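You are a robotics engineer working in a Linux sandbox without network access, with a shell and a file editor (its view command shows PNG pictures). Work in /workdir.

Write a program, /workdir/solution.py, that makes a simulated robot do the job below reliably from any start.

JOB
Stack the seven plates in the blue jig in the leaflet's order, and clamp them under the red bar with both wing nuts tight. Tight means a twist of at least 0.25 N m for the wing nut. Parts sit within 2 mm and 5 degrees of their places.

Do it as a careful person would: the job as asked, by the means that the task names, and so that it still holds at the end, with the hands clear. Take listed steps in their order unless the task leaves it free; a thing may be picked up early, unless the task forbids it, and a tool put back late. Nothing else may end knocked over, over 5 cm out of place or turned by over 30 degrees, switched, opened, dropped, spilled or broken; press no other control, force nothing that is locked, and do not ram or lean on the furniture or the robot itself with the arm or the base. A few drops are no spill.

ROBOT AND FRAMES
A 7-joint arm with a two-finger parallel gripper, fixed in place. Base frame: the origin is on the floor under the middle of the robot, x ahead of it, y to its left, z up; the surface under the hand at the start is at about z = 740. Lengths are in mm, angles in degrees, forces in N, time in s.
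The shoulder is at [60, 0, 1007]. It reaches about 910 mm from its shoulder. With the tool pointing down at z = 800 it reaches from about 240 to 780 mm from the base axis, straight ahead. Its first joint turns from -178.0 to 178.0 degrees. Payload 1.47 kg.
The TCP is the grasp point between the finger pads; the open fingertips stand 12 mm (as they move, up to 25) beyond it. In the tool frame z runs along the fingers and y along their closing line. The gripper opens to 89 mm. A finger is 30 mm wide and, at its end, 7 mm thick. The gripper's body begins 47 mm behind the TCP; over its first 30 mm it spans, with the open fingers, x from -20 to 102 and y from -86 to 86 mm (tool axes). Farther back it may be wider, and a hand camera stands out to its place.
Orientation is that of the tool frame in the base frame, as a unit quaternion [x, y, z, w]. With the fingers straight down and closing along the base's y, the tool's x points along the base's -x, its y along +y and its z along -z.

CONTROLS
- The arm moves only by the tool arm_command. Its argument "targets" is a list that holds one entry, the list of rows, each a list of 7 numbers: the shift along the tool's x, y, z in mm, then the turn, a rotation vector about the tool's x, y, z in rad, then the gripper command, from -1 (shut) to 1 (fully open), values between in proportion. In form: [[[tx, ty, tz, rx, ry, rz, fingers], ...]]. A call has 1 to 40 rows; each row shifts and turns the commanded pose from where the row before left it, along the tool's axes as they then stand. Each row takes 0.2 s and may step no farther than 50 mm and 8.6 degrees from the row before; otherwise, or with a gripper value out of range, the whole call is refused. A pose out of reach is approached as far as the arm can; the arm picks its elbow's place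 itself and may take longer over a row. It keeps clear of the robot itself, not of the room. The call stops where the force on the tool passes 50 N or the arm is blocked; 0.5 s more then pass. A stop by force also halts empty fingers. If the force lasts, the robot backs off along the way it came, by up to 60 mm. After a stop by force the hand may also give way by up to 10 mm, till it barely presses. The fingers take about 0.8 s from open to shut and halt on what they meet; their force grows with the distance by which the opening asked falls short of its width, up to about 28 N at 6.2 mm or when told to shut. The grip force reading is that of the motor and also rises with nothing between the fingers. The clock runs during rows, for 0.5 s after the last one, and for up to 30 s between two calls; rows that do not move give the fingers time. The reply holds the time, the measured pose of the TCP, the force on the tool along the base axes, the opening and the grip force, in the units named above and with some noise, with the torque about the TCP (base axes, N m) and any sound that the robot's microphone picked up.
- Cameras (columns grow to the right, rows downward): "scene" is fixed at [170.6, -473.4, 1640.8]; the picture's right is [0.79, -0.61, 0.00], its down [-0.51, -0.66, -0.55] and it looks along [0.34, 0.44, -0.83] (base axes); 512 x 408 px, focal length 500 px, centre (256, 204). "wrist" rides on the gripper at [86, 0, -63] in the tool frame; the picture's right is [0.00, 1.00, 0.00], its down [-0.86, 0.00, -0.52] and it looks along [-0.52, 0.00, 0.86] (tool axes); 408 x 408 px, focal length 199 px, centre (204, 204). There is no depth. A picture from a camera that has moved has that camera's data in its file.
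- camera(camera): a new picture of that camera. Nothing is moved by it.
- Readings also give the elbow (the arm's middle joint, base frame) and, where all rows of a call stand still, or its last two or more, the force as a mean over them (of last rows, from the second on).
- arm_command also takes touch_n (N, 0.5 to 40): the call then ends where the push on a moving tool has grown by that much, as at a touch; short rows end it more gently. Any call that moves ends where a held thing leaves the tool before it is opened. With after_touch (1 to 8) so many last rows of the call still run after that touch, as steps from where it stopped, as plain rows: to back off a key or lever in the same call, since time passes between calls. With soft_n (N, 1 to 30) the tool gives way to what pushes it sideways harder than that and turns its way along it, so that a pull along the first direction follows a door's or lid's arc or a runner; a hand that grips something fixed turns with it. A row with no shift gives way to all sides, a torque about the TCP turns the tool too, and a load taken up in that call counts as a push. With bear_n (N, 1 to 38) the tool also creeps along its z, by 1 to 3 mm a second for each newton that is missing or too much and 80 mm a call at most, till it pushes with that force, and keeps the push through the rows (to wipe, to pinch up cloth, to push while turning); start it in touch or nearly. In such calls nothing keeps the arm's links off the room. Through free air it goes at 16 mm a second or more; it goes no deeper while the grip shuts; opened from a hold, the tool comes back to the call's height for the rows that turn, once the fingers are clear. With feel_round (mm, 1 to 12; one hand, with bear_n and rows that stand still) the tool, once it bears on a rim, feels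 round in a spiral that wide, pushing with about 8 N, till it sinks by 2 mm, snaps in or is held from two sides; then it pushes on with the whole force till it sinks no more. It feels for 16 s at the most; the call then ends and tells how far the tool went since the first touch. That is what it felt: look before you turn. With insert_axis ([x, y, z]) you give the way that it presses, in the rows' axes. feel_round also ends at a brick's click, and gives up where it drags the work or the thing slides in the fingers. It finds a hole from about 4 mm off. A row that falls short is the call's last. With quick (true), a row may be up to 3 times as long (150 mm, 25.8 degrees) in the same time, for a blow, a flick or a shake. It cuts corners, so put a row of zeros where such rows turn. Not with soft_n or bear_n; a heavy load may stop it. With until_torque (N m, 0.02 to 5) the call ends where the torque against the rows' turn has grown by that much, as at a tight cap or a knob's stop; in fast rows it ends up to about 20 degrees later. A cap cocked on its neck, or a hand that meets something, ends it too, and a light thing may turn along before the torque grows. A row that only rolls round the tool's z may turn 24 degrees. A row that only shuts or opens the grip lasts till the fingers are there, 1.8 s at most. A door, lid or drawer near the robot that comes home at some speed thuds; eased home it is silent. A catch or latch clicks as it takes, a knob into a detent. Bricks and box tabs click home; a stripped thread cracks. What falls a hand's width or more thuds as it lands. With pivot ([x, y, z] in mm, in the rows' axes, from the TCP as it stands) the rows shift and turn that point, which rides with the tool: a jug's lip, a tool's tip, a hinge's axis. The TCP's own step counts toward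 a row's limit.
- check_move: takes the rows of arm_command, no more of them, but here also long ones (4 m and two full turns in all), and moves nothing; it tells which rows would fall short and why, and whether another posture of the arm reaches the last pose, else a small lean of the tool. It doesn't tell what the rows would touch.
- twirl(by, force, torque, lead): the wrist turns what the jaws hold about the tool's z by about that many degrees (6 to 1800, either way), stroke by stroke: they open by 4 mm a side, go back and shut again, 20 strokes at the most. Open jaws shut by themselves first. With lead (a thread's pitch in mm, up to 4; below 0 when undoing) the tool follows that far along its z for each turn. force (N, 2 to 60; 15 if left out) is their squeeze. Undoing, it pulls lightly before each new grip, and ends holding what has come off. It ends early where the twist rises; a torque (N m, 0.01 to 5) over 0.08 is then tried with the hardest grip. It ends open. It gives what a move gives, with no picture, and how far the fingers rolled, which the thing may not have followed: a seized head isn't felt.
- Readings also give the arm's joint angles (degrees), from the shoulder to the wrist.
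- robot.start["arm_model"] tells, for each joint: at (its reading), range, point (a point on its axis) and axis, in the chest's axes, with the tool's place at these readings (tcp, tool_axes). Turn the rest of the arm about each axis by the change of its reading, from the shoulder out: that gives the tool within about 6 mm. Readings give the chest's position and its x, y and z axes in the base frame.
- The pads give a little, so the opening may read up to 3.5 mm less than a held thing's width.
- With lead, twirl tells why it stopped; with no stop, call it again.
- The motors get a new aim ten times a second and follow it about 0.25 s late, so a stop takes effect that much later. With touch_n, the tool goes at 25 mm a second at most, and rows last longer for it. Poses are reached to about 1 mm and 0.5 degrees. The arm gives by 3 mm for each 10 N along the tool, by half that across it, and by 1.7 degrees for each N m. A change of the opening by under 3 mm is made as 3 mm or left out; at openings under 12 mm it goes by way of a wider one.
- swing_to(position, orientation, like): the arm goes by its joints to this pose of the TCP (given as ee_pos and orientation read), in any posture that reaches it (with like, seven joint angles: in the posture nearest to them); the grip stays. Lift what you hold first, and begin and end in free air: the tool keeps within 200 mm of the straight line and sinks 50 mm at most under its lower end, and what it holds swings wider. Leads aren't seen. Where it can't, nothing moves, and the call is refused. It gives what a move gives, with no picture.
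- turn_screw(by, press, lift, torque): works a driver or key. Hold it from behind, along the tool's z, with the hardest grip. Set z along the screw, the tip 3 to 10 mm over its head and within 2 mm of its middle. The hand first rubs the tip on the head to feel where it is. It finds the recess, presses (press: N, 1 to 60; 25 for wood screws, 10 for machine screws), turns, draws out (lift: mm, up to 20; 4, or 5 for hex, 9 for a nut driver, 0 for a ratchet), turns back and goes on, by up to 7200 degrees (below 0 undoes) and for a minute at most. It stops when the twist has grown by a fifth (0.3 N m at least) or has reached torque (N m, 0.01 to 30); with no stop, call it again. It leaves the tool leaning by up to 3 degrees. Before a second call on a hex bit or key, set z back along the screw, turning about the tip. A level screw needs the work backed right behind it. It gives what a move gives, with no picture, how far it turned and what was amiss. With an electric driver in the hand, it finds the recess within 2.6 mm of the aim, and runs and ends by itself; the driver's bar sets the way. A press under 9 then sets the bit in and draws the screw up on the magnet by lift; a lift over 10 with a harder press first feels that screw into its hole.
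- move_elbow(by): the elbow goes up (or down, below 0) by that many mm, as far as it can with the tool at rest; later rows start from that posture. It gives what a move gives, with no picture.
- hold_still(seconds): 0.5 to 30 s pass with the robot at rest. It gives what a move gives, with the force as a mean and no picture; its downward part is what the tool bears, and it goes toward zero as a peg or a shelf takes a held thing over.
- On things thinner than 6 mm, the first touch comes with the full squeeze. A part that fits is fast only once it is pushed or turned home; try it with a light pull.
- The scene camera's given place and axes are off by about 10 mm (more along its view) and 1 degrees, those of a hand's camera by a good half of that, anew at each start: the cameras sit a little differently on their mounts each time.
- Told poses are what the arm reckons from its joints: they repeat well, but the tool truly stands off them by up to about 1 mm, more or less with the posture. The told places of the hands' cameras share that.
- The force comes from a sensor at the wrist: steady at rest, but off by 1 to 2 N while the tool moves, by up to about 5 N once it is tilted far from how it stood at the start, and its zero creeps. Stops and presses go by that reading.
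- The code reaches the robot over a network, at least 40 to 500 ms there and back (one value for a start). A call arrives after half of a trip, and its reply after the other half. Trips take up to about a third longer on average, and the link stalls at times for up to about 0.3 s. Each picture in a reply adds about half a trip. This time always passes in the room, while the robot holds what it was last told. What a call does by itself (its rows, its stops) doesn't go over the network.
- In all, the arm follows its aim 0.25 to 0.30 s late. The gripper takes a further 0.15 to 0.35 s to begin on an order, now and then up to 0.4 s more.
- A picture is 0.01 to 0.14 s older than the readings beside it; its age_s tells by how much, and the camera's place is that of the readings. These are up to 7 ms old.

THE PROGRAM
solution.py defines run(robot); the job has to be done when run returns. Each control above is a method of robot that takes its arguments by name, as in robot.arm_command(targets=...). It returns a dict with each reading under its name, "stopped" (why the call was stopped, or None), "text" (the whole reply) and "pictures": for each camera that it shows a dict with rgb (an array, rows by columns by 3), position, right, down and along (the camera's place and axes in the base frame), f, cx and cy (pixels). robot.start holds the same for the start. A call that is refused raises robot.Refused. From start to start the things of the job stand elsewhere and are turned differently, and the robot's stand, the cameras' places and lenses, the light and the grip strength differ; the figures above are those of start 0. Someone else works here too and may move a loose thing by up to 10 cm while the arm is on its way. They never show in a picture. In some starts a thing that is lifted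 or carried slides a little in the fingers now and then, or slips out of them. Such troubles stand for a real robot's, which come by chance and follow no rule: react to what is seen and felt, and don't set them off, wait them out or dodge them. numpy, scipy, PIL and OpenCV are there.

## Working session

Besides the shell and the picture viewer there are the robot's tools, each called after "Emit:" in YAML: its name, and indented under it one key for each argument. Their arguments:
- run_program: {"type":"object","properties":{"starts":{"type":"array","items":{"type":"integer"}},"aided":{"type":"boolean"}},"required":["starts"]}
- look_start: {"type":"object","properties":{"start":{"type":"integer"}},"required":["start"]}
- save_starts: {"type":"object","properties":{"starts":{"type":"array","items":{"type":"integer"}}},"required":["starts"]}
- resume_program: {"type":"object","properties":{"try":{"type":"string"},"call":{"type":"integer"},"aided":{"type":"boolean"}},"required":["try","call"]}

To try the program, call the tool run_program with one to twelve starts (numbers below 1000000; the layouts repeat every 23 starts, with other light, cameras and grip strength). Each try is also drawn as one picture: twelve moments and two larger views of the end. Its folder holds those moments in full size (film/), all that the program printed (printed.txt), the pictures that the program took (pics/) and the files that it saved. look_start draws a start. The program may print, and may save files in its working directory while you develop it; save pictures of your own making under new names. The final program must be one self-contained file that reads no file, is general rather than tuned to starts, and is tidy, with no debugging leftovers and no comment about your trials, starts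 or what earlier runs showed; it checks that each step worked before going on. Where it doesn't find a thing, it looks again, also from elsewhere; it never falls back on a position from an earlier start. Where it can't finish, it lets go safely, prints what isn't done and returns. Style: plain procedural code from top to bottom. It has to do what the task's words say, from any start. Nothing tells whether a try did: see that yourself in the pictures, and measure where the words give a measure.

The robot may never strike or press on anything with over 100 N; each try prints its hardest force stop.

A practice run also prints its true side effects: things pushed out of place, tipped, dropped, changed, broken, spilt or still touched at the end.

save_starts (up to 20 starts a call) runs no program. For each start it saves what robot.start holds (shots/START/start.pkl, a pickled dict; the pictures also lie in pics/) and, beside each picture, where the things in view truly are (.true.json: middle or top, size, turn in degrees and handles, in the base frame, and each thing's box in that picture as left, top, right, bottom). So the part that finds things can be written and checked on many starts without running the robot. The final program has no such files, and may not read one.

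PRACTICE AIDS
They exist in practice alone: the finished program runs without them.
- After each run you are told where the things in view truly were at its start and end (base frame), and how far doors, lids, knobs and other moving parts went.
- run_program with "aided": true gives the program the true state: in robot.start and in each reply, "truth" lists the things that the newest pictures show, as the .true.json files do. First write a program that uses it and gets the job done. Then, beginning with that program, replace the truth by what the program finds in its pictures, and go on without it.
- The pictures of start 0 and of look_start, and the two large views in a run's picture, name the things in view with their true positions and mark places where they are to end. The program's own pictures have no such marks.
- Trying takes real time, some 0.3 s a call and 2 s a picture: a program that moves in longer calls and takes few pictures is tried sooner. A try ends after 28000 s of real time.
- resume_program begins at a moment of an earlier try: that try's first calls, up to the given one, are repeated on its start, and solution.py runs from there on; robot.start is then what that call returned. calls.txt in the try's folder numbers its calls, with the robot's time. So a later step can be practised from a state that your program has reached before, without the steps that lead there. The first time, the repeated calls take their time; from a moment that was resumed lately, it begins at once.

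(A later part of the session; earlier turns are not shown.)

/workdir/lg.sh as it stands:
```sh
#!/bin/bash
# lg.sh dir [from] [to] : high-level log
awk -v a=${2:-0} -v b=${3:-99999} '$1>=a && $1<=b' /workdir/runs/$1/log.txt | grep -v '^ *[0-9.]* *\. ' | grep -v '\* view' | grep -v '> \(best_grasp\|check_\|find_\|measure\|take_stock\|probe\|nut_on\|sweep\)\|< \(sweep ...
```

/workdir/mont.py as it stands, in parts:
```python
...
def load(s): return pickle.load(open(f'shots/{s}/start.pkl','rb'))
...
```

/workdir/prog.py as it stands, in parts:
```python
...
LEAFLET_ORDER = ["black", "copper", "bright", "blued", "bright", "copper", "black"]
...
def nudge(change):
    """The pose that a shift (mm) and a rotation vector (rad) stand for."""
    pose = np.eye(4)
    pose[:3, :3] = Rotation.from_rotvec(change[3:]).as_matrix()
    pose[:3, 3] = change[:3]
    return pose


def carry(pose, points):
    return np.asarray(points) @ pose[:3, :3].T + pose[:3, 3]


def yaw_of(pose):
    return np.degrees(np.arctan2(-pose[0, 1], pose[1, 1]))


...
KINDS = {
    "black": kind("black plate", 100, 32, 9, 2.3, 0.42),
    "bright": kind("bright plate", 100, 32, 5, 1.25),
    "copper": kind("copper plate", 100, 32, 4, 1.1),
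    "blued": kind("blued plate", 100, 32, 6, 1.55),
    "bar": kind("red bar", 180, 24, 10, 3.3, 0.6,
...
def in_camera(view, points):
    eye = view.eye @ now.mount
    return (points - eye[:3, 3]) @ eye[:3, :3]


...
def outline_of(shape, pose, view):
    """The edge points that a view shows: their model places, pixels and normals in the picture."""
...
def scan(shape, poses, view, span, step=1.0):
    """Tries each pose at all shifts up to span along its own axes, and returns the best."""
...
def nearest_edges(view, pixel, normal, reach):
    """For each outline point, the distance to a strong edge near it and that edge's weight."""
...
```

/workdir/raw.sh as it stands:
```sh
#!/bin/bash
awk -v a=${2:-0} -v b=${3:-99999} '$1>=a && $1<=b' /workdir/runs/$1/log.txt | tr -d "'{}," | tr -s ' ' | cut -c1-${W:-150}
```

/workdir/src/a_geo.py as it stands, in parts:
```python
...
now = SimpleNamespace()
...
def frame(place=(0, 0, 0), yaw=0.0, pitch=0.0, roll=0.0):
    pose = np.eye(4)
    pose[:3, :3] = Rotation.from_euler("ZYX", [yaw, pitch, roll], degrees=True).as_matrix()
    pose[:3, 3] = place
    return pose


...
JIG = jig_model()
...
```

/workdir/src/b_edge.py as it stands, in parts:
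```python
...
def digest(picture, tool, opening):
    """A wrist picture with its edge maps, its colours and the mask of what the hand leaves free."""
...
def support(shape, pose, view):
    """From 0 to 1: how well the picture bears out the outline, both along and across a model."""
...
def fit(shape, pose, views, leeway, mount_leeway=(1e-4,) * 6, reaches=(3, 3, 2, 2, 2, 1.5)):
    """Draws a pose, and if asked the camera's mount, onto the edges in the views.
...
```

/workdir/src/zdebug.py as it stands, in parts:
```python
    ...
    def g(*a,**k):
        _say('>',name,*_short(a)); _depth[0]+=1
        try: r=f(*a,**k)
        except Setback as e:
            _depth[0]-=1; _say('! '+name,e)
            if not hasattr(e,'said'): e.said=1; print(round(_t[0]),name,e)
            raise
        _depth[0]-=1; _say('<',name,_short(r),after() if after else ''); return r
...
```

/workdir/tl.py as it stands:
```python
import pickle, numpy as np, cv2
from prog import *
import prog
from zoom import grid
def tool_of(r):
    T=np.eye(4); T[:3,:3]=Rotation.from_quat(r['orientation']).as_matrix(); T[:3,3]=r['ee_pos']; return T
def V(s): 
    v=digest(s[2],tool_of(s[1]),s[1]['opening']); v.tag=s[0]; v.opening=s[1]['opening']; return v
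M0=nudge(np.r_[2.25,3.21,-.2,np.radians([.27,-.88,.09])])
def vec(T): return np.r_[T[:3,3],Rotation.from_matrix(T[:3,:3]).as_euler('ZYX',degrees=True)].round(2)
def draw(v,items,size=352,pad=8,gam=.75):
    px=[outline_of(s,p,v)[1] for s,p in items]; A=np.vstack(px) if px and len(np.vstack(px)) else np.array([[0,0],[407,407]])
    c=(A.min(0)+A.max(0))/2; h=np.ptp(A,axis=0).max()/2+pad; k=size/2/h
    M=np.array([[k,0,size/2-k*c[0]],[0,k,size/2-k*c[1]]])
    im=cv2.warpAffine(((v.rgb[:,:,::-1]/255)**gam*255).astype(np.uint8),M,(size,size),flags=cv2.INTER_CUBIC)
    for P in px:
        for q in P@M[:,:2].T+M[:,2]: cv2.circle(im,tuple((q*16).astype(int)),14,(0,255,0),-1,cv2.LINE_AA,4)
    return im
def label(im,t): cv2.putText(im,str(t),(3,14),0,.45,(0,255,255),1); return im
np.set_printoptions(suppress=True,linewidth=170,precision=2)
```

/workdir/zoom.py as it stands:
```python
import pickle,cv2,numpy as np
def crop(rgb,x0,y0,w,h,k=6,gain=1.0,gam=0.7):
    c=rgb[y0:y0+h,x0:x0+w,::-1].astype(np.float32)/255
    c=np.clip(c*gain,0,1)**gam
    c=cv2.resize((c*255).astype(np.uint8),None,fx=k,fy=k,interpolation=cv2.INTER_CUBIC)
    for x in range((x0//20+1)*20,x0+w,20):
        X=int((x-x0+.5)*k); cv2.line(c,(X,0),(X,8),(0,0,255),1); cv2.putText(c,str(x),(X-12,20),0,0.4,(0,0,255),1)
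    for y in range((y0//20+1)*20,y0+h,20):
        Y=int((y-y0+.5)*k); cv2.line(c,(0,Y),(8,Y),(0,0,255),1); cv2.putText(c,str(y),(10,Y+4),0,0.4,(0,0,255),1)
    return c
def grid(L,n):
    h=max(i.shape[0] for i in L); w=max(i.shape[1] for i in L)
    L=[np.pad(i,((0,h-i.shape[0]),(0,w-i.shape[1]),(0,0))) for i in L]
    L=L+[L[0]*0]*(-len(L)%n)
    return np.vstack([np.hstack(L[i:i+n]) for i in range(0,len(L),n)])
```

Emit:
run_program:
  starts: [1,3,8,16,17,18]

```text
start 1: the program ran to its end; ended at 667 s after 414 calls; force stops 0; side effects: none; picture: runs/013_start1/film.png
truly, at the start (base frame, mm): thick black plate middle [701.0, 191.0, 758.0], turned -14.0 degrees; copper plate middle [677.0, -256.0, 756.0], turned 10.0 degrees; bright plate middle [729.0, 308.0, 756.0], turned -14.0 degrees; blued plate middle [699.0, -374.0, 757.0], turned 10.0 degrees; bright plate middle [687.0, 133.0, 756.0], turned -14.0 degrees; copper plate middle [715.0, 250.0, 756.0], turned -14.0 degrees; thick black plate middle [688.0, -315.0, 758.0], turned 10.0 degrees; clamp bar middle [710.0, -433.0, 759.0], turned 10.0 degrees; wing nut middle [761.0, -7.0, 750.0], turned -128.0 degrees; wing nut middle [574.0, 28.0, 750.0], turned 139.0 degrees
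truly, at the end (base frame, mm): thick black plate middle [655.0, -39.0, 768.0], turned 90.0 degrees; bright plate middle [729.0, 308.0, 756.0], turned -14.0 degrees; blued plate middle [655.0, -39.0, 785.0], turned 90.0 degrees; bright plate middle [655.0, -40.0, 779.0], turned 90.0 degrees; copper plate middle [715.0, 250.0, 756.0], turned -14.0 degrees; thick black plate middle [688.0, -315.0, 758.0], turned 10.0 degrees; clamp bar middle [710.0, -433.0, 759.0], turned 10.0 degrees; wing nut middle [761.0, -7.0, 750.0], turned -128.0 degrees; wing nut middle [574.0, 28.0, 750.0], turned 139.0 degrees; plate rest middle [708.0, 221.0, 747.0], turned -104.0 degrees; leaflet middle [901.0, -60.0, 873.0], turned -91.0 degrees
305 pick the fingers missed the bright plate
414 pick the fingers missed the bright plate
519 pick the fingers missed the bright plate
564 pick the fingers missed the bright plate
666 pick the fingers missed the bright plate
Not done: the fingers missed the bright plate.
end 667 real 637

start 3: the program ran to its end; ended at 934 s after 503 calls; force stops 0; side effects: none; picture: runs/013_start3/film.png
truly, at the start (base frame, mm): thick black plate middle [751.0, 138.0, 758.0], turned -15.0 degrees; copper plate middle [630.0, -270.0, 756.0], turned 0.0 degrees; bright plate middle [781.0, 254.0, 756.0], turned -15.0 degrees; blued plate middle [631.0, -390.0, 757.0], turned 0.0 degrees; bright plate middle [735.0, 80.0, 756.0], turned -15.0 degrees; copper plate middle [766.0, 196.0, 756.0], turned -15.0 degrees; thick black plate middle [630.0, -330.0, 758.0], turned 0.0 degrees; clamp bar middle [631.0, -450.0, 759.0], turned 0.0 degrees; wing nut middle [532.0, -357.0, 750.0], turned 33.0 degrees; wing nut middle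 [498.0, -44.0, 750.0], turned -89.0 degrees
truly, at the end (base frame, mm): thick black plate middle [751.0, 138.0, 758.0], turned -15.0 degrees; copper plate middle [655.0, -90.0, 795.0], turned 90.0 degrees; clamp bar middle [631.0, -450.0, 759.0], turned 0.0 degrees; wing nut middle [532.0, -357.0, 750.0], turned 33.0 degrees; wing nut middle [498.0, -44.0, 750.0], turned -89.0 degrees; plate rest middle [758.0, 167.0, 747.0], turned -105.0 degrees
294 lower_in the part does not go into the jig
519 stack the copper plate does not lie on the stack
616 pick no copper plate was found
718 pick no copper plate was found
820 pick no copper plate was found
923 pick no copper plate was found
Not done: no copper plate was found.
end 934 real 890

start 8: the program ran to its end; ended at 722 s after 459 calls; force stops 0; side effects: none; picture: runs/013_start8/film.png
truly, at the start (base frame, mm): thick black plate middle [653.0, 181.0, 758.0], turned -26.0 degrees; copper plate middle [710.0, -288.0, 756.0], turned -4.0 degrees; bright plate middle [705.0, 289.0, 756.0], turned -26.0 degrees; blued plate middle [703.0, -408.0, 757.0], turned -4.0 degrees; bright plate middle [626.0, 127.0, 756.0], turned -26.0 degrees; copper plate middle [679.0, 235.0, 756.0], turned -26.0 degrees; thick black plate middle [707.0, -348.0, 758.0], turned -4.0 degrees; clamp bar middle [699.0, -468.0, 759.0], turned -4.0 degrees; wing nut middle [744.0, 0.0, 750.0], turned 70.0 degrees; wing nut middle [742.0, -162.0, 750.0], turned 40.0 degrees; plate rest middle [666.0, 208.0, 747.0], turned -116.0 degrees
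truly, at the end (base frame, mm): thick black plate middle [655.0, -90.0, 801.0], turned 90.0 degrees; copper plate middle [655.0, -89.0, 775.0], turned 90.0 degrees; bright plate middle [655.0, -90.0, 790.0], turned 90.0 degrees; blued plate middle [655.0, -90.0, 785.0], turned 90.0 degrees; bright plate middle [655.0, -90.0, 779.0], turned 90.0 degrees; copper plate middle [655.0, -90.0, 795.0], turned 90.0 degrees; thick black plate middle [655.0, -89.0, 768.0], turned 90.0 degrees; clamp bar middle [655.0, -90.0, 811.0], turned 90.0 degrees; wing nut middle [655.0, -166.0, 826.0], turned -31.0 degrees; wing nut middle [655.0, -14.0, 826.0], turned -21.0 degrees; leaflet middle [904.0, -82.0, 873.0], turned -95.0 degrees; plate rest middle [666.0, 208.0, 747.0], turned -116.0 degrees; plate rest middle [705.0, -378.0, 747.0], turned -94.0 degrees
end 722 real 670

start 16: the program ran to its end; ended at 777 s after 461 calls; force stops 0; side effects: none; picture: runs/013_start16/film.png
truly, at the start (base frame, mm): thick black plate middle [502.0, 79.0, 758.0], turned -28.0 degrees; copper plate middle [679.0, -285.0, 756.0], turned 16.0 degrees; bright plate middle [558.0, 185.0, 756.0], turned -28.0 degrees; blued plate middle [712.0, -401.0, 757.0], turned 16.0 degrees; bright plate middle [474.0, 26.0, 756.0], turned -28.0 degrees; copper plate middle [530.0, 132.0, 756.0], turned -28.0 degrees; thick black plate middle [696.0, -343.0, 758.0], turned 16.0 degrees; clamp bar middle [728.0, -459.0, 759.0], turned 16.0 degrees; wing nut middle [425.0, -322.0, 750.0], turned -160.0 degrees; wing nut middle [465.0, -134.0, 750.0], turned 180.0 degrees; plate rest middle [516.0, 105.0, 747.0], turned -118.0 degrees
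truly, at the end (base frame, mm): thick black plate middle [605.0, -140.0, 801.0], turned 90.0 degrees; bright plate middle [605.0, -140.0, 790.0], turned 90.0 degrees; blued plate middle [605.0, -140.0, 785.0], turned 90.0 degrees; bright plate middle [605.0, -140.0, 779.0], turned 90.0 degrees; copper plate middle [605.0, -140.0, 795.0], turned 90.0 degrees; thick black plate middle [605.0, -140.0, 768.0], turned 90.0 degrees; clamp bar middle [605.0, -141.0, 811.0], turned 90.0 degrees; wing nut middle [605.0, -216.0, 826.0], turned 110.0 degrees; wing nut middle [605.0, -64.0, 826.0], turned -104.0 degrees; plate rest middle [516.0, 105.0, 747.0], turned -118.0 degrees; leaflet middle [893.0, -71.0, 873.0], turned -92.0 degrees; plate rest middle [704.0, -372.0, 747.0], turned -74.0 degrees
end 776 real 690

start 17: the program ran to its end; ended at 730 s after 404 calls; force stops 0; side effects: none; picture: runs/013_start17/film.png
truly, at the start (base frame, mm): thick black plate middle [663.0, 183.0, 758.0], turned 34.0 degrees; copper plate middle [632.0, -290.0, 756.0], turned -10.0 degrees; bright plate middle [596.0, 282.0, 756.0], turned 34.0 degrees; blued plate middle [611.0, -408.0, 757.0], turned -10.0 degrees; bright plate middle [696.0, 133.0, 756.0], turned 34.0 degrees; copper plate middle [630.0, 232.0, 756.0], turned 34.0 degrees; thick black plate middle [622.0, -349.0, 758.0], turned -10.0 degrees; clamp bar middle [600.0, -467.0, 759.0], turned -10.0 degrees; wing nut middle [608.0, -30.0, 750.0], turned 28.0 degrees; wing nut middle [807.0, -75.0, 750.0], turned -143.0 degrees
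truly, at the end (base frame, mm): thick black plate middle [705.0, -89.0, 801.0], turned 90.0 degrees; copper plate middle [705.0, -90.0, 775.0], turned 90.0 degrees; bright plate middle [705.0, -90.0, 790.0], turned 90.0 degrees; blued plate middle [705.0, -90.0, 785.0], turned 90.0 degrees; bright plate middle [705.0, -90.0, 779.0], turned 90.0 degrees; copper plate middle [705.0, -90.0, 795.0], turned 90.0 degrees; thick black plate middle [705.0, -89.0, 768.0], turned 90.0 degrees; clamp bar middle [706.0, -90.0, 811.0], turned 90.0 degrees; wing nut middle [705.0, -14.0, 828.0], turned 110.0 degrees; wing nut middle [705.0, -166.0, 827.0], turned 98.0 degrees; plate rest middle [616.0, -379.0, 747.0], turned -100.0 degrees; leaflet middle [952.0, 24.0, 873.0], turned -87.0 degrees; plate rest middle [646.0, 208.0, 747.0], turned -56.0 degrees
728 nut_on a wing nut is not on its stud
Not done: a wing nut is not on its stud.
end 730 real 642

start 18: the program ran to its end; ended at 703 s after 463 calls; force stops 0; side effects: none; picture: runs/013_start18/film.png
truly, at the start (base frame, mm): thick black plate middle [704.0, 122.0, 758.0], turned 29.0 degrees; copper plate middle [580.0, -302.0, 756.0], turned 32.0 degrees; bright plate middle [646.0, 228.0, 756.0], turned 29.0 degrees; blued plate middle [645.0, -404.0, 757.0], turned 32.0 degrees; bright plate middle [732.0, 70.0, 756.0], turned 29.0 degrees; copper plate middle [675.0, 175.0, 756.0], turned 29.0 degrees; thick black plate middle [612.0, -353.0, 758.0], turned 32.0 degrees; clamp bar middle [677.0, -454.0, 759.0], turned 32.0 degrees; wing nut middle [444.0, -87.0, 750.0], turned 35.0 degrees; wing nut middle [469.0, -150.0, 750.0], turned 157.0 degrees
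truly, at the end (base frame, mm): thick black plate middle [605.0, -140.0, 801.0], turned 90.0 degrees; bright plate middle [605.0, -140.0, 790.0], turned 90.0 degrees; blued plate middle [605.0, -140.0, 785.0], turned 90.0 degrees; bright plate middle [605.0, -140.0, 779.0], turned 90.0 degrees; thick black plate middle [605.0, -140.0, 768.0], turned 90.0 degrees; clamp bar middle [605.0, -140.0, 811.0], turned 90.0 degrees; wing nut middle [605.0, -216.0, 826.0], turned -40.0 degrees; wing nut middle [605.0, -64.0, 826.0], turned -46.0 degrees; plate rest middle [629.0, -378.0, 747.0], turned -58.0 degrees; leaflet middle [919.0, -142.0, 873.0], turned -92.0 degrees; plate rest middle [689.0, 149.0, 747.0], turned -61.0 degrees
end 703 real 675
```

```bash
cd /workdir; W=135 ./raw.sh 013_start1 285 305.5 | grep -v "> best\|> check"; echo; W=135 ./raw.sh 013_start3 232 294 | grep -v "> best\|> check\|view" | head -40
```

```text
 285.9 . 172 [655.8 -39.1 862.4 -90.0 0.2] F [-0.3 0.3 0.0] T [-0.04 -0.04 0.0] o 0.0 
 285.9 < probe 47.9 
 285.9 < stack None 
 285.9 > stack bright 48.0
 285.9 > pick bright
 285.9 < best_grasp cost: 8.43 tool: [726.2 309.2 775.4 166.5 8.0] width: 32 lean: 8 twist: 0.0 
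 287.6 . 173 [655.9 -39.1 862.7 -90.0 0.2] F [-0.2 0.2 0.0] T [-0.03 -0.03 0.0] o 49.9 
 291.5 . 174 [714.6 284.8 877.8 173.8 7.3] F [0.1 0.7 0.2] T [-0.1 0.02 -0.01] o 49.9 
 291.5 * view 44 [715.1 284.2 878.4 173.8 7.4]
 291.5 < check_place True [0.85]
 291.5 < best_grasp cost: 8.43 tool: [726.2 309.0 775.6 166.5 7.9] width: 32 lean: 8 twist: 0.0 
 292.5 . 176 [715.9 286.6 869.8 172.9 7.5] F [0.2 0.1 -0.1] T [-0.02 0.02 0.0] o 49.9 
 293.4 . 177 [715.9 288.5 860.3 172.1 7.6] F [0.0 0.4 0.3] T [-0.05 0.0 0.0] o 49.9 
 294.2 . 178 [717.6 288.6 853.1 171.6 7.5] F [0.1 0.6 0.4] T [-0.08 0.02 -0.01] o 49.9 
 295.0 . 179 [717.7 289.6 846.4 171.0 7.7] F [0.2 0.3 0.3] T [-0.04 0.03 0.0] o 49.9 
 295.9 . 180 [718.1 290.6 842.5 170.5 8.2] F [-0.1 0.0 0.1] T [0.0 -0.02 0.0] o 49.9 
 296.7 . 181 [718.5 291.7 837.3 169.9 8.2] F [0.1 0.0 0.1] T [0.0 0.02 0.01] o 49.9 
 297.8 . 182 [718.5 291.8 837.3 169.9 8.2] F [0.0 -0.1 0.0] T [0.01 0.0 0.01] o 49.9 
 302.0 . 183 [721.4 293.1 806.0 167.4 8.5] F [0.3 0.1 0.2] T [-0.01 0.05 0.0] o 49.9 
 303.9 . 184 [721.3 293.2 806.0 167.4 8.6] F [0.3 0.3 0.1] T [-0.03 0.04 0.0] o 0.0 
 305.3 . 185 [721.3 293.2 806.0 167.4 8.6] F [0.3 0.3 0.4] T [-0.04 0.05 0.0] o 50.4 
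 305.3 ! pick the fingers missed the bright plate
 305.3 ! stack the fingers missed the bright plate
 305.3 > recover
 305.3 > sweep 0

 232.2 . 129 [655.0 -92.9 828.1 -89.8 2.3] F [0.0 0.0 -1.4] T [0.01 0.0 0.01] o 31.9 
 235.4 . 130 [655.4 -93.3 813.2 -89.5 2.7] F [-1.8 -0.6 0.8] T [0.04 0.0 0.02] o 31.9 stopped in row 12: the force on the tool changed 
 236.7 . 131 [655.1 -92.8 813.3 -89.6 2.4] F [0.0 0.0 -1.5] T [0.02 0.0 0.0] o 31.9 
 238.6 . 132 [655.5 -92.4 812.5 -89.7 1.9] F [-1.1 -0.1 0.4] T [0.09 -0.03 0.0] o 31.9 stopped in row 6: the force on the tool changed 
 239.9 . 133 [655.5 -92.4 812.4 -89.7 1.9] F [-0.6 0.2 0.1] T [0.09 -0.01 -0.01] o 31.9 
 241.9 . 134 [655.4 -92.3 812.3 -89.8 1.9] F [-0.7 0.0 0.5] T [0.1 0.01 0.02] o 31.9 stopped in row 6: the force on the tool changed by
 243.2 . 135 [655.1 -92.3 812.5 -90.1 2.2] F [-0.4 0.0 0.1] T [0.06 0.01 0.02] o 31.9 
 245.1 . 136 [655.3 -92.2 812.2 -89.7 1.8] F [-0.6 0.0 0.4] T [0.09 0.03 0.03] o 31.9 stopped in row 6: the force on the tool changed b
 246.3 . 137 [655.5 -92.1 812.4 -89.7 1.9] F [-0.1 0.1 0.6] T [0.09 -0.04 0.0] o 31.9 
 248.5 . 138 [653.8 -92.7 864.5 -89.7 2.1] F [-0.2 0.0 -1.5] T [0.01 -0.03 0.0] o 31.9 
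 248.5 < check_hold None ([-4.8 0.4 -14.3 -179.2 5.4] [0.69])
 250.4 . 140 [655.4 -96.2 828.2 -91.0 5.6] F [0.1 -0.1 -1.3] T [0.0 0.0 0.02] o 31.9 
 251.6 . 141 [654.3 -95.4 823.3 -90.4 6.1] F [0.0 0.0 -1.4] T [0.0 0.0 0.01] o 31.9 
 252.8 . 142 [653.9 -96.2 821.8 -90.6 5.8] F [0.2 0.4 -1.3] T [-0.05 0.04 0.02] o 31.9 
 254.0 . 143 [654.7 -95.2 821.6 -90.4 6.1] F [-1.0 0.0 -1.4] T [0.01 0.03 0.06] o 31.9 
 255.2 . 144 [654.2 -96.5 820.6 -91.0 5.5] F [-2.3 0.0 -1.5] T [-0.02 0.04 0.12] o 31.9 
 256.4 . 145 [654.7 -96.0 821.3 -90.7 6.1] F [-1.9 -0.4 -1.2] T [-0.03 0.03 0.09] o 31.9 
 257.7 . 146 [654.6 -95.7 821.2 -90.9 6.1] F [-1.4 -0.2 -1.1] T [-0.03 0.03 0.07] o 31.9 
 260.6 . 147 [654.7 -96.3 811.1 -90.4 6.1] F [-1.5 0.0 0.4] T [0.08 0.08 0.1] o 31.9 stopped in row 10: the force on the tool changed b
 261.9 . 148 [654.4 -95.8 811.3 -90.4 6.0] F [-1.7 -0.9 0.2] T [0.02 0.07 0.1] o 31.9 
 263.7 . 149 [654.5 -95.4 811.0 -90.3 6.1] F [-2.6 -0.4 1.5] T [0.13 0.09 0.14] o 31.9 stopped in row 5: the force on the tool changed 
 265.0 . 150 [654.6 -95.4 810.9 -90.4 6.2] F [-2.1 0.5 1.2] T [0.13 0.08 0.13] o 31.9 
 267.0 . 151 [654.6 -95.4 810.9 -90.4 6.1] F [-1.5 0.6 1.5] T [0.11 0.08 0.17] o 31.9 stopped in row 6: the force on the tool changed b
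 268.2 . 152 [654.6 -95.4 810.9 -90.4 6.1] F [-0.9 0.2 1.3] T [0.1 0.07 0.14] o 31.9 
 270.1 . 153 [654.6 -95.3 810.8 -90.4 6.0] F [-0.3 -0.1 1.5] T [0.19 0.11 0.24] o 31.9 stopped in row 5: the force on the tool changed 
 271.4 . 154 [654.6 -95.3 810.9 -90.3 5.8] F [-0.1 -0.1 1.2] T [0.17 0.11 0.24] o 31.9 
 273.4 . 155 [654.8 -96.5 859.8 -91.4 5.9] F [0.0 0.1 -1.6] T [-0.01 0.0 0.0] o 31.9 
 273.4 < check_hold None ([-6.5 0.5 -8.3 -179.2 7.5] [0.6])
 275.9 . 157 [654.6 -97.0 821.3 -90.3 8.1] F [-3.0 -0.6 -1.8] T [-0.04 0.04 0.14] o 31.9 
 277.1 . 158 [654.3 -97.1 817.6 -90.6 8.0] F [-3.3 0.1 -1.0] T [0.03 0.08 0.18] o 31.9 
 278.4 . 159 [654.3 -97.1 817.6 -90.6 8.0] F [-3.1 0.0 -1.1] T [0.04 0.09 0.18] o 31.9 
 280.9 . 160 [654.7 -97.0 810.3 -90.5 7.8] F [-3.6 0.0 -0.4] T [0.05 0.09 0.2] o 31.9 stopped in row 8: the force on the tool changed b
 282.1 . 161 [654.6 -97.0 810.4 -90.4 7.9] F [-3.4 0.4 0.3] T [-0.14 0.18 0.32] o 31.9 
 284.0 . 162 [654.8 -96.6 810.1 -90.4 8.2] F [-4.1 0.4 1.0] T [0.04 0.14 0.23] o 31.9 stopped in row 6: the force on the tool changed b
 285.3 . 163 [654.7 -96.5 810.1 -90.5 8.0] F [-3.7 0.1 0.7] T [-0.01 0.18 0.47] o 31.9 
 287.2 . 164 [654.9 -96.6 810.3 -90.4 8.2] F [-3.4 0.3 0.7] T [0.05 0.12 0.28] o 31.9 stopped in row 5: the force on the tool changed b
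 288.5 . 165 [654.8 -96.5 810.4 -90.5 8.0] F [-3.6 0.0 1.2] T [0.05 0.23 0.54] o 31.9 
 290.3 . 166 [654.9 -96.6 810.2 -90.4 8.3] F [-4.3 0.5 1.7] T [0.05 0.1 0.29] o 31.9 stopped in row 5: the force on the tool changed by
 291.7 . 167 [655.0 -96.5 810.2 -90.3 8.3] F [-3.5 0.2 1.0] T [0.02 0.12 0.56] o 31.9 
 293.7 . 168 [654.3 -97.8 853.1 -91.4 8.2] F [-0.1 0.2 -1.6] T [-0.02 0.0 0.0] o 31.9 
```

```bash
cd /workdir && ls runs/013_start1; sed -n '174,178p' runs/013_start1/calls.txt | cut -c1-400; W=135 ./raw.sh 013_start3 212 232.3 | grep -v "> best\|> check" | tail -16; W=150 ./lg.sh 013_start3 70 520 | grep -v "best_grasp\|> pick\|> lower_in\|< pick\|take_stock"
```

```text
calls.txt
film
film.png
log.txt
pics
printed.txt
solution.py
views.pkl
174 291.5 s arm_command
175 291.6 s camera
176 292.5 s arm_command
177 293.4 s arm_command
178 294.2 s arm_command
 212.7 < best_grasp cost: 0.39 tool: [630.3 -390.9 776.1 -179.6 0.3] width: 32 lean: 0 twist: 0.0 
 214.5 . 118 [630.7 -390.8 797.1 -179.7 0.1] F [0.0 -0.1 0.0] T [0.02 0.0 0.0] o 49.8 
 215.7 . 119 [630.7 -390.8 792.5 -179.7 0.7] F [-0.1 0.1 0.0] T [-0.01 0.0 0.01] o 50.2 
 217.0 . 120 [630.5 -390.9 792.2 -179.7 0.6] F [0.0 0.1 0.1] T [-0.01 0.01 0.01] o 49.8 
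 219.2 . 121 [629.8 -391.2 776.1 -179.7 0.6] F [0.0 0.0 0.1] T [0.0 -0.01 0.0] o 49.8 
 220.7 . 122 [629.9 -391.2 776.0 -179.7 0.5] F [0.1 -0.1 0.1] T [0.02 -0.02 0.0] o 31.9 
 222.6 . 123 [630.0 -391.1 800.5 -179.7 0.3] F [0.0 0.1 -1.6] T [0.0 0.01 0.0] o 31.9 
 223.8 . 124 [630.0 -391.1 801.0 -179.7 0.3] F [0.0 0.1 -1.5] T [0.0 0.0 0.0] o 31.9 
 223.8 < pick None name: blued pose: [0.4 0.0 21.7 180.0 0.2] weight: 1.6
 223.8 > lower_in 42.0 64.4
 227.8 . 125 [655.1 -90.4 868.7 -89.8 1.0] F [0.0 0.0 -1.4] T [0.01 0.0 0.0] o 31.9 
 227.8 * view 25 [654.9 -90.8 868.8 -89.9 1.1]
 227.8 < check_hold None ([-3.6 0.2 -18.1 -179.9 2.4] [0.76])
 229.7 . 127 [655.4 -92.1 832.4 -89.8 2.0] F [0.2 0.1 -1.2] T [0.0 0.02 0.0] o 31.9 
 231.0 . 128 [654.9 -92.9 828.0 -89.8 2.3] F [0.0 0.0 -1.3] T [0.02 0.0 0.01] o 31.9 
 232.2 . 129 [655.0 -92.9 828.1 -89.8 2.3] F [0.0 0.0 -1.4] T [0.01 0.0 0.01] o 31.9 
 73.7 < check_place True [0.7]
 90.5 < check_hold None ([-3.0, 0.5, -21.6, 179.9, 1.7], [0.72])
 113.2 < probe 32.88 
 113.2 > stack copper 33.0
 119.0 < check_place True [0.9]
 135.2 < check_hold None ([-2.5, 0.1, -16.5, -179.9, 0.3], [0.7])
 158.8 < probe 36.68 
 158.8 > stack bright 37.0
 164.7 < check_place True [0.93]
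 180.8 < check_hold None ([-2.9, 0.6, -17.9, 0.6, 2.1], [0.77])
 206.8 < probe 41.88 
 206.8 > stack blued 42.0
 212.7 < check_place True [0.87]
 227.8 < check_hold None ([-3.6, 0.2, -18.1, -179.9, 2.4], [0.76])
 248.5 < check_hold None ([-4.8, 0.4, -14.3, -179.2, 5.4], [0.69])
 273.4 < check_hold None ([-6.5, 0.5, -8.3, -179.2, 7.5], [0.6])
 293.7 ! lower_in the part does not go into the jig
 293.7 ! stack the part does not go into the jig
 293.7 > recover
 295.5 > set_aside
 305.7 < set_aside None 
 333.4 < recover None 
 333.4 > stack blued 42.0
 348.6 < check_place True [0.9]
 364.8 < check_hold None ([-3.1, 0.6, -21.3, 0.5, 2.8], [0.7])
 385.5 < check_hold None ([-3.2, 0.3, -18.8, 0.9, 5.4], [0.71])
 405.5 < check_hold None ([1.5, 1.6, -23.2, 0.3, 18.5], [0.78])
 426.1 < probe 47.88 
 426.1 > stack bright 48.0
 432.7 < check_place True [0.94]
 450.3 < check_hold None ([4.7, -0.0, -31.8, -0.1, 23.7], [0.62])
 472.7 < probe 52.88 
 472.7 > stack copper 53.0
 479.1 < check_place True [0.93]
 497.4 < check_hold None ([3.3, 0.9, -25.8, 0.5, 8.5], [0.71])
 518.9 < probe 63.18 
 518.9 ! stack the copper plate does not lie on the stack
 518.9 > recover
```

```bash
cd /workdir && for s in 1 3 8 16 17 18; do grep "< measure_jig" runs/013_start$s/log.txt | cut -c1-170; grep -m2 "< check_hold" runs/013_start$s/log.txt | cut -c1-100; done; cat >> tl.py <<'E'
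def views(d):
    R=pickle.load(open(f'/workdir/runs/{d}/views.pkl','rb')); out=[]
    class L:
        def __len__(s): return len(R)
        def __getitem__(s,i):
            if isinstance(i,slice): return [s[k] for k in range(*i.indices(len(R)))]
            t,p,tool,o,m=R[i]; v=digest(p,tool,o); v.t=t; v.opening=o; v.mount=m; return v
    now.mount=R[-1][4]
    return L()
def mvec(): return np.r_[now.mount[:3,3],np.degrees(Rotation.from_matrix(now.mount[:3,:3]).as_rotvec())].round(2)
E
cat > t7.py <<'E'
from tl import *
A=views('013_start3'); vs=A[8:18]
J=frame([655,-90,740],90); J=fit(JIG,J,vs,(10,10,.1,.1,.1,4)); print(vec(J),mvec(),np.array([support(JIG,J,v) for v in vs]))
ims=[draw(vs[i],[(JIG,J)],600) for i in (1,4,9)]
for it in range(4):
    J=fit(JIG,J,vs,(10,10,.1,.1,.1,4),(6,6,6,1,1,1),(6,6,4,4,3,3,2,2)); print(vec(J),mvec(),np.mean([support(JIG,J,v) for v in vs]))
cv2.imwrite('v/a.png',grid(ims,3))
E
python t7.py
```

```text
   49.9  < measure_jig True ([655.4, -39.8, 740.0, 90.1, 0.0], array([-0.59, -0.23, -9.59]), array([-0.52,  0.67, -0.35]), [0.62])
  149.6      < check_hold None ([0.6, 0.1, -24.2, 0.1, 0.5], [0.62])
  190.6      < check_hold None ([1.1, 0.1, -20.0, -179.9, 0.1], [0.78])
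   58.2  < measure_jig True ([655.3, -89.6, 740.0, 90.2, 0.8], array([ 0.53, -8.26,  7.  ]), array([ 0.41, -1.81, -0.25]), [0.48])
   90.5      < check_hold None ([-3.0, 0.5, -21.6, 179.9, 1.7], [0.72])
  135.2      < check_hold None ([-2.5, 0.1, -16.5, -179.9, 0.3], [0.7])
   48.9  < measure_jig True ([654.9, -90.7, 740.0, 89.9, 0.1], array([4.21, 2.  , 2.9 ]), array([ 0.57,  0.13, -0.44]), [0.72])
   81.5      < check_hold None ([0.9, -0.0, -26.2, -180.0, 8.6], [0.72])
  123.8      < check_hold None ([-0.3, 0.1, -19.5, 179.9, 0.4], [0.79])
   54.2  < measure_jig True ([604.6, -140.6, 740.0, 89.8, 0.2], array([-4.84, -0.7 , -1.96]), array([-0.03, -0.1 , -0.58]), [0.59])
   82.4      < check_hold None ([0.3, 0.1, -25.5, 179.8, 4.2], [0.73])
  121.4      < check_hold None ([-0.1, 0.1, -20.0, -180.0, 0.1], [0.8])
   57.3  < measure_jig True ([704.9, -89.7, 740.0, 90.1, 0.1], array([ -1.51,  -0.67, -15.67]), array([ 0.51,  0.31, -0.84]), [0.68])
  133.4      < check_hold None ([0.5, -0.3, -25.6, 0.2, 0.6], [0.7])
  174.5      < check_hold None ([-0.4, -0.2, -19.6, -0.0, 0.2], [0.82])
   49.1  < measure_jig True ([605.7, -140.3, 740.0, 90.0, 0.1], array([ -0.69,   6.55, -12.99]), array([ 0.27,  0.62, -0.2 ]), [0.66])
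   80.0      < check_hold None ([0.1, 0.3, -28.3, -179.9, 0.8], [0.6])
  117.9      < check_hold None ([0.5, 0.3, -19.5, 180.0, 0.2], [0.74])
[655.2  -89.72 740.17  90.11  -0.22  -0.01] [ 0.53 -8.26  7.    0.41 -1.81 -0.25] [0.7  0.69 0.58 0.72 0.67 0.68 0.69 0.73 0.67 0.62]
[655.11 -89.74 740.17  90.12   0.02   0.03] [-1.42 -9.53  6.86  0.03 -1.31  0.07] 0.7243876718350389
[655.11 -89.76 740.17  90.12   0.05   0.04] [-1.43 -9.55  6.86  0.02 -1.31  0.08] 0.7241881734628824
[655.11 -89.76 740.17  90.12   0.05   0.04] [-1.43 -9.55  6.86  0.02 -1.31  0.08] 0.724182169536536
[655.11 -89.76 740.17  90.12   0.05   0.04] [-1.43 -9.55  6.86  0.02 -1.31  0.08] 0.7241908296935928
```

View /workdir/v/a.png

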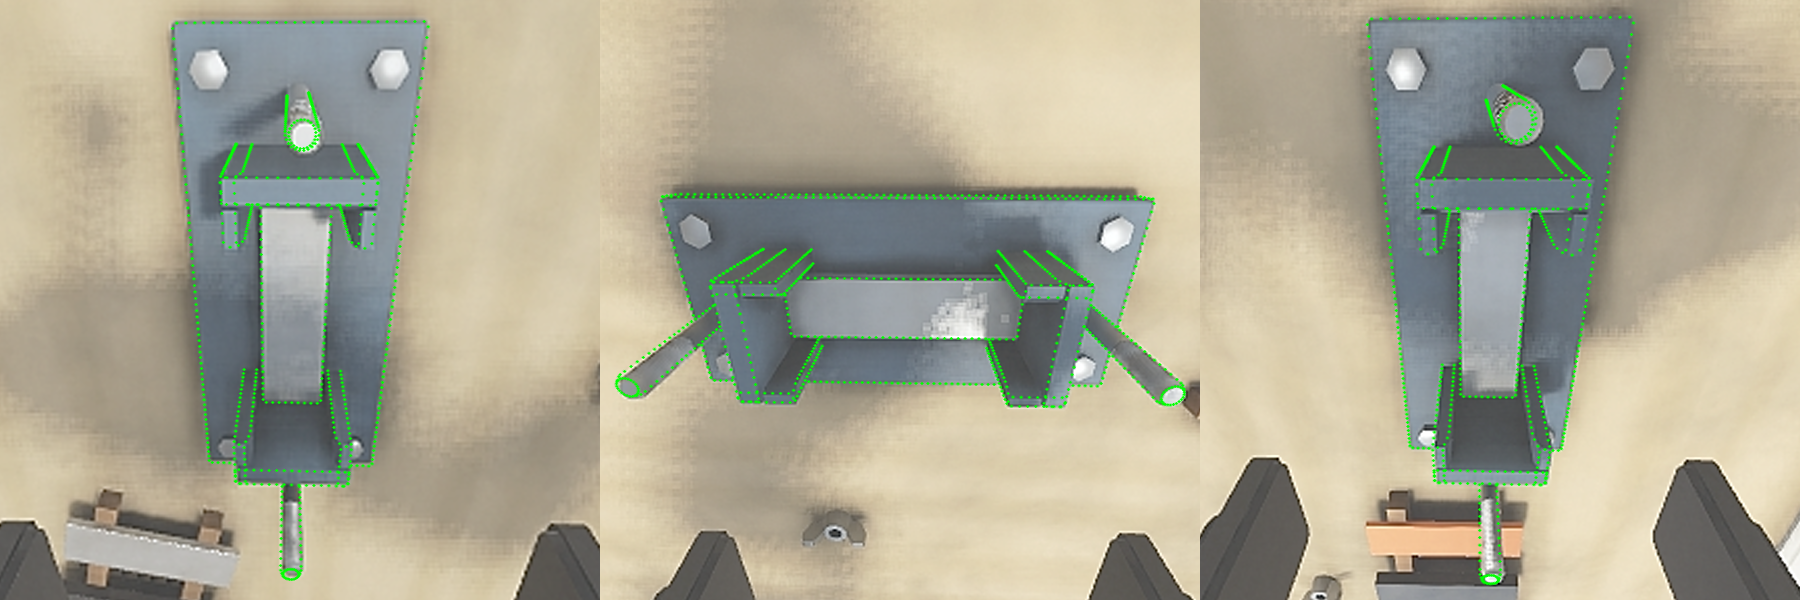

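```bash
cd /workdir && cat > t8.py <<'E'
from tl import *
import prog,sys
from scipy.optimize import least_squares
for d,J0 in (('013_start3',(655,-90)),('013_start1',(655,-40)),('013_start17',(705,-90)),('013_start18',(605,-140)),('013_start16',(605,-140)),('013_start8',(655,-90))):
    A=views(d); vs=A[8:18]
    J=frame([*J0,740],90)
    for it in range(3): J=fit(JIG,frame([*J[:2,3],740],yaw_of(J)),vs,(10,10,.01,.01,.01,4),(6,6,6,1,1,1),(6,6,4,4,3,3,2,2))
    print(d,vs[0].f,vs[0].centre,vec(J),mvec(),np.mean([support(JIG,J,v) for v in vs]).round(3))
    M=[]
    for v in vs:
        pt,px,n=outline_of(JIG,J,v); g,w=nearest_edges(v,px,n,2); M.append((pt,px+g[:,None]*n,n,w))
    m0=now.mount
    def res(x):
        now.mount=m0@nudge(x[:6]); o=[]
        for v,(pt,px,n,w) in zip(vs,M):
            q=in_camera(v,carry(J@frame([x[6],x[7],0],x[8]),pt)); u=q[:,:2]/q[:,2:]; u=u*(1+x[9]+x[10]*(u**2).sum(1,keepdims=True))
            o.append(((u*v.f+v.centre-px)*n).sum(1)*w)
        return np.concatenate(o)
    r=least_squares(res,np.zeros(11),loss='cauchy',f_scale=.4,x_scale=[1,1,1,.01,.01,.01,1,1,1,.01,.01]); res(r.x)
    print('   lens',(r.x[9:]*100).round(2),mvec(),np.median(abs(res(np.zeros(11)))).round(3),np.median(abs(r.fun)).round(3)); now.mount=m0
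    k=0
    for i in range(18,len(A)):
        v=A[i]
        if abs(v.opening-31.9)<1 and k<3:
            K=KINDS[LEAFLET_ORDER[k]]; k+=1
            P=v.tool@frame([0,0,16+K.height],0,0,180)
            P=scan(K.shape,[P@frame(pitch=a) for a in range(-12,13,2)],v,(8,0,8)); P=fit(K.shape,P,[v],[3,1,3,.7,3,.7])
            print('   ',vec(np.linalg.inv(v.tool@frame(roll=180))@P),support(K.shape,P,v).round(2),end='')
    print()
E
python t8.py; grep -B2 -A8 "< check_place" runs/013_start3/log.txt | sed -n 14,26p | cut -c1-150
```

```text
013_start3 198.6 [203.5 203.5] [655.13 -89.72 740.    90.12   0.     0.  ] [-1.41 -9.59  7.01  0.04 -1.31  0.07] 0.724
   lens [-0.07  0.1 ] [-1.4  -9.61  7.07  0.04 -1.32  0.06] 0.171 0.173
    [  1.    -0.33 -24.3   -0.01   0.32  -0.1 ] 0.79    [ -0.33  -0.37 -23.03   0.04   0.03  -0.24] 0.84    [  0.21  -0.33 -21.62   0.06   0.57  -0.16] 0.83
013_start1 198.6 [203.5 203.5] [655.33 -39.84 740.    90.09  -0.    -0.  ] [-0.59 -0.26 -9.61 -0.53  0.67 -0.34] 0.604
   lens [-0.14  0.23] [-0.6  -0.25 -9.49 -0.52  0.67 -0.35] 0.171 0.171
    [ -0.58  -0.08 -24.23   0.06   0.49  -0.01] 0.62    [ -1.07  -0.12 -19.98   0.07   0.14   0.05] 0.78    [ -0.01  -0.13 -24.11   0.01  -0.24   0.15] 0.77
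013_start17 198.6 [203.5 203.5] [704.9  -89.72 740.    90.13   0.     0.  ] [ -1.5   -0.62 -15.68   0.53   0.3   -0.84] 0.634
   lens [0.05 0.17] [ -1.52  -0.56 -15.84   0.54   0.31  -0.84] 0.171 0.171
    [ -0.47   0.26 -25.52   0.17   0.55   0.12] 0.7    [  0.42   0.21 -19.63  -0.05  -0.06  -0.06] 0.81    [ -0.33   0.22 -21.92   0.1    0.06   0.18] 0.81
013_start18 198.6 [203.5 203.5] [ 605.67 -140.34  740.     89.97   -0.     -0.  ] [ -0.66   6.48 -13.01   0.25   0.61  -0.21] 0.649
   lens [-0.18  0.12] [ -0.7    6.44 -12.76   0.24   0.63  -0.22] 0.168 0.168
    [ -0.08  -0.33 -28.29   0.1    0.85   0.03] 0.6    [  0.86  -0.35 -19.36  -0.     0.9   -0.07] 0.71    [  0.26  -0.36 -20.88   0.09   0.05  -0.01] 0.81
013_start16 198.6 [203.5 203.5] [ 604.67 -140.51  740.     89.83    0.01    0.  ] [-4.75 -0.61 -1.95 -0.   -0.13 -0.61] 0.618
   lens [-0.31 -0.09] [-4.75 -0.77 -1.41 -0.04 -0.13 -0.62] 0.169 0.17
    [ -0.36  -0.14 -25.53  -0.14   4.18   0.14] 0.74    [  0.03  -0.12 -19.98   0.02   0.04   0.13] 0.79    [ -0.47  -0.08 -20.88  -0.37  -0.4    0.12] 0.78
013_start8 198.6 [203.5 203.5] [654.92 -90.65 740.    89.94   0.     0.  ] [ 4.27  2.03  2.92  0.59  0.12 -0.46] 0.684
   lens [-0.12  0.25] [ 4.24  2.04  3.    0.59  0.13 -0.47] 0.188 0.188
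    [ -0.87  -0.02 -26.17   0.03   8.55   0.06] 0.71    [  0.25  -0.1  -19.5   -0.04  -0.24  -0.17] 0.79    [ -0.49  -0.08 -21.36   0.27  -0.31  -0.03] 0.76
  119.0        * view 20 [630.6, -269.4, 816.7, -179.5, 0.7]
  119.0      < check_place True [0.9]
  119.0      > best_grasp {'name': 'copper', 'pose': [629.6, -271.0, 754.3, 0.4, 0.6]}
  119.0      < best_grasp {'cost': 0.29, 'tool': [629.5, -271.1, 774.1, -179.6, 0.6], 'width': 32, 'lean': 0, 'twist': 0.0} 
  120.7      . 66 [629.6, -271.2, 795.4, -179.5, 0.8] F [-0.1, 0.2, 0.1] T [-0.03, -0.01, 0.0] o 50.2 
  121.9      . 67 [629.7, -271.0, 789.9, -179.5, 0.4] F [0.0, 0.1, 0.2] T [-0.01, 0.0, 0.0] o 50.2 
  123.3      . 68 [629.7, -271.0, 790.2, -179.5, 0.4] F [0.0, 0.1, 0.1] T [0.0, 0.01, 0.0] o 50.2 
  125.5      . 69 [630.0, -271.2, 773.7, -180.0, 0.7] F [0.0, 0.2, 0.1] T [-0.04, 0.01, 0.0] o 50.2 
  128.1      . 70 [630.1, -271.2, 774.1, -180.0, 0.7] F [0.2, 0.5, 0.2] T [-0.02, 0.01, 0.01] o 31.9 
  129.9      . 71 [629.2, -271.0, 798.6, -180.0, 0.7] F [0.1, 0.1, -1.1] T [-0.02, 0.01, -0.01] o 31.9 
--
  164.7      > check_place {'name': 'bright', 'pose': [735.3, 81.8, 755.8, 165.6, 0.1]}
  164.7        * view 22 [735.8, 82.1, 818.2, 165.8, 0.3]
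```

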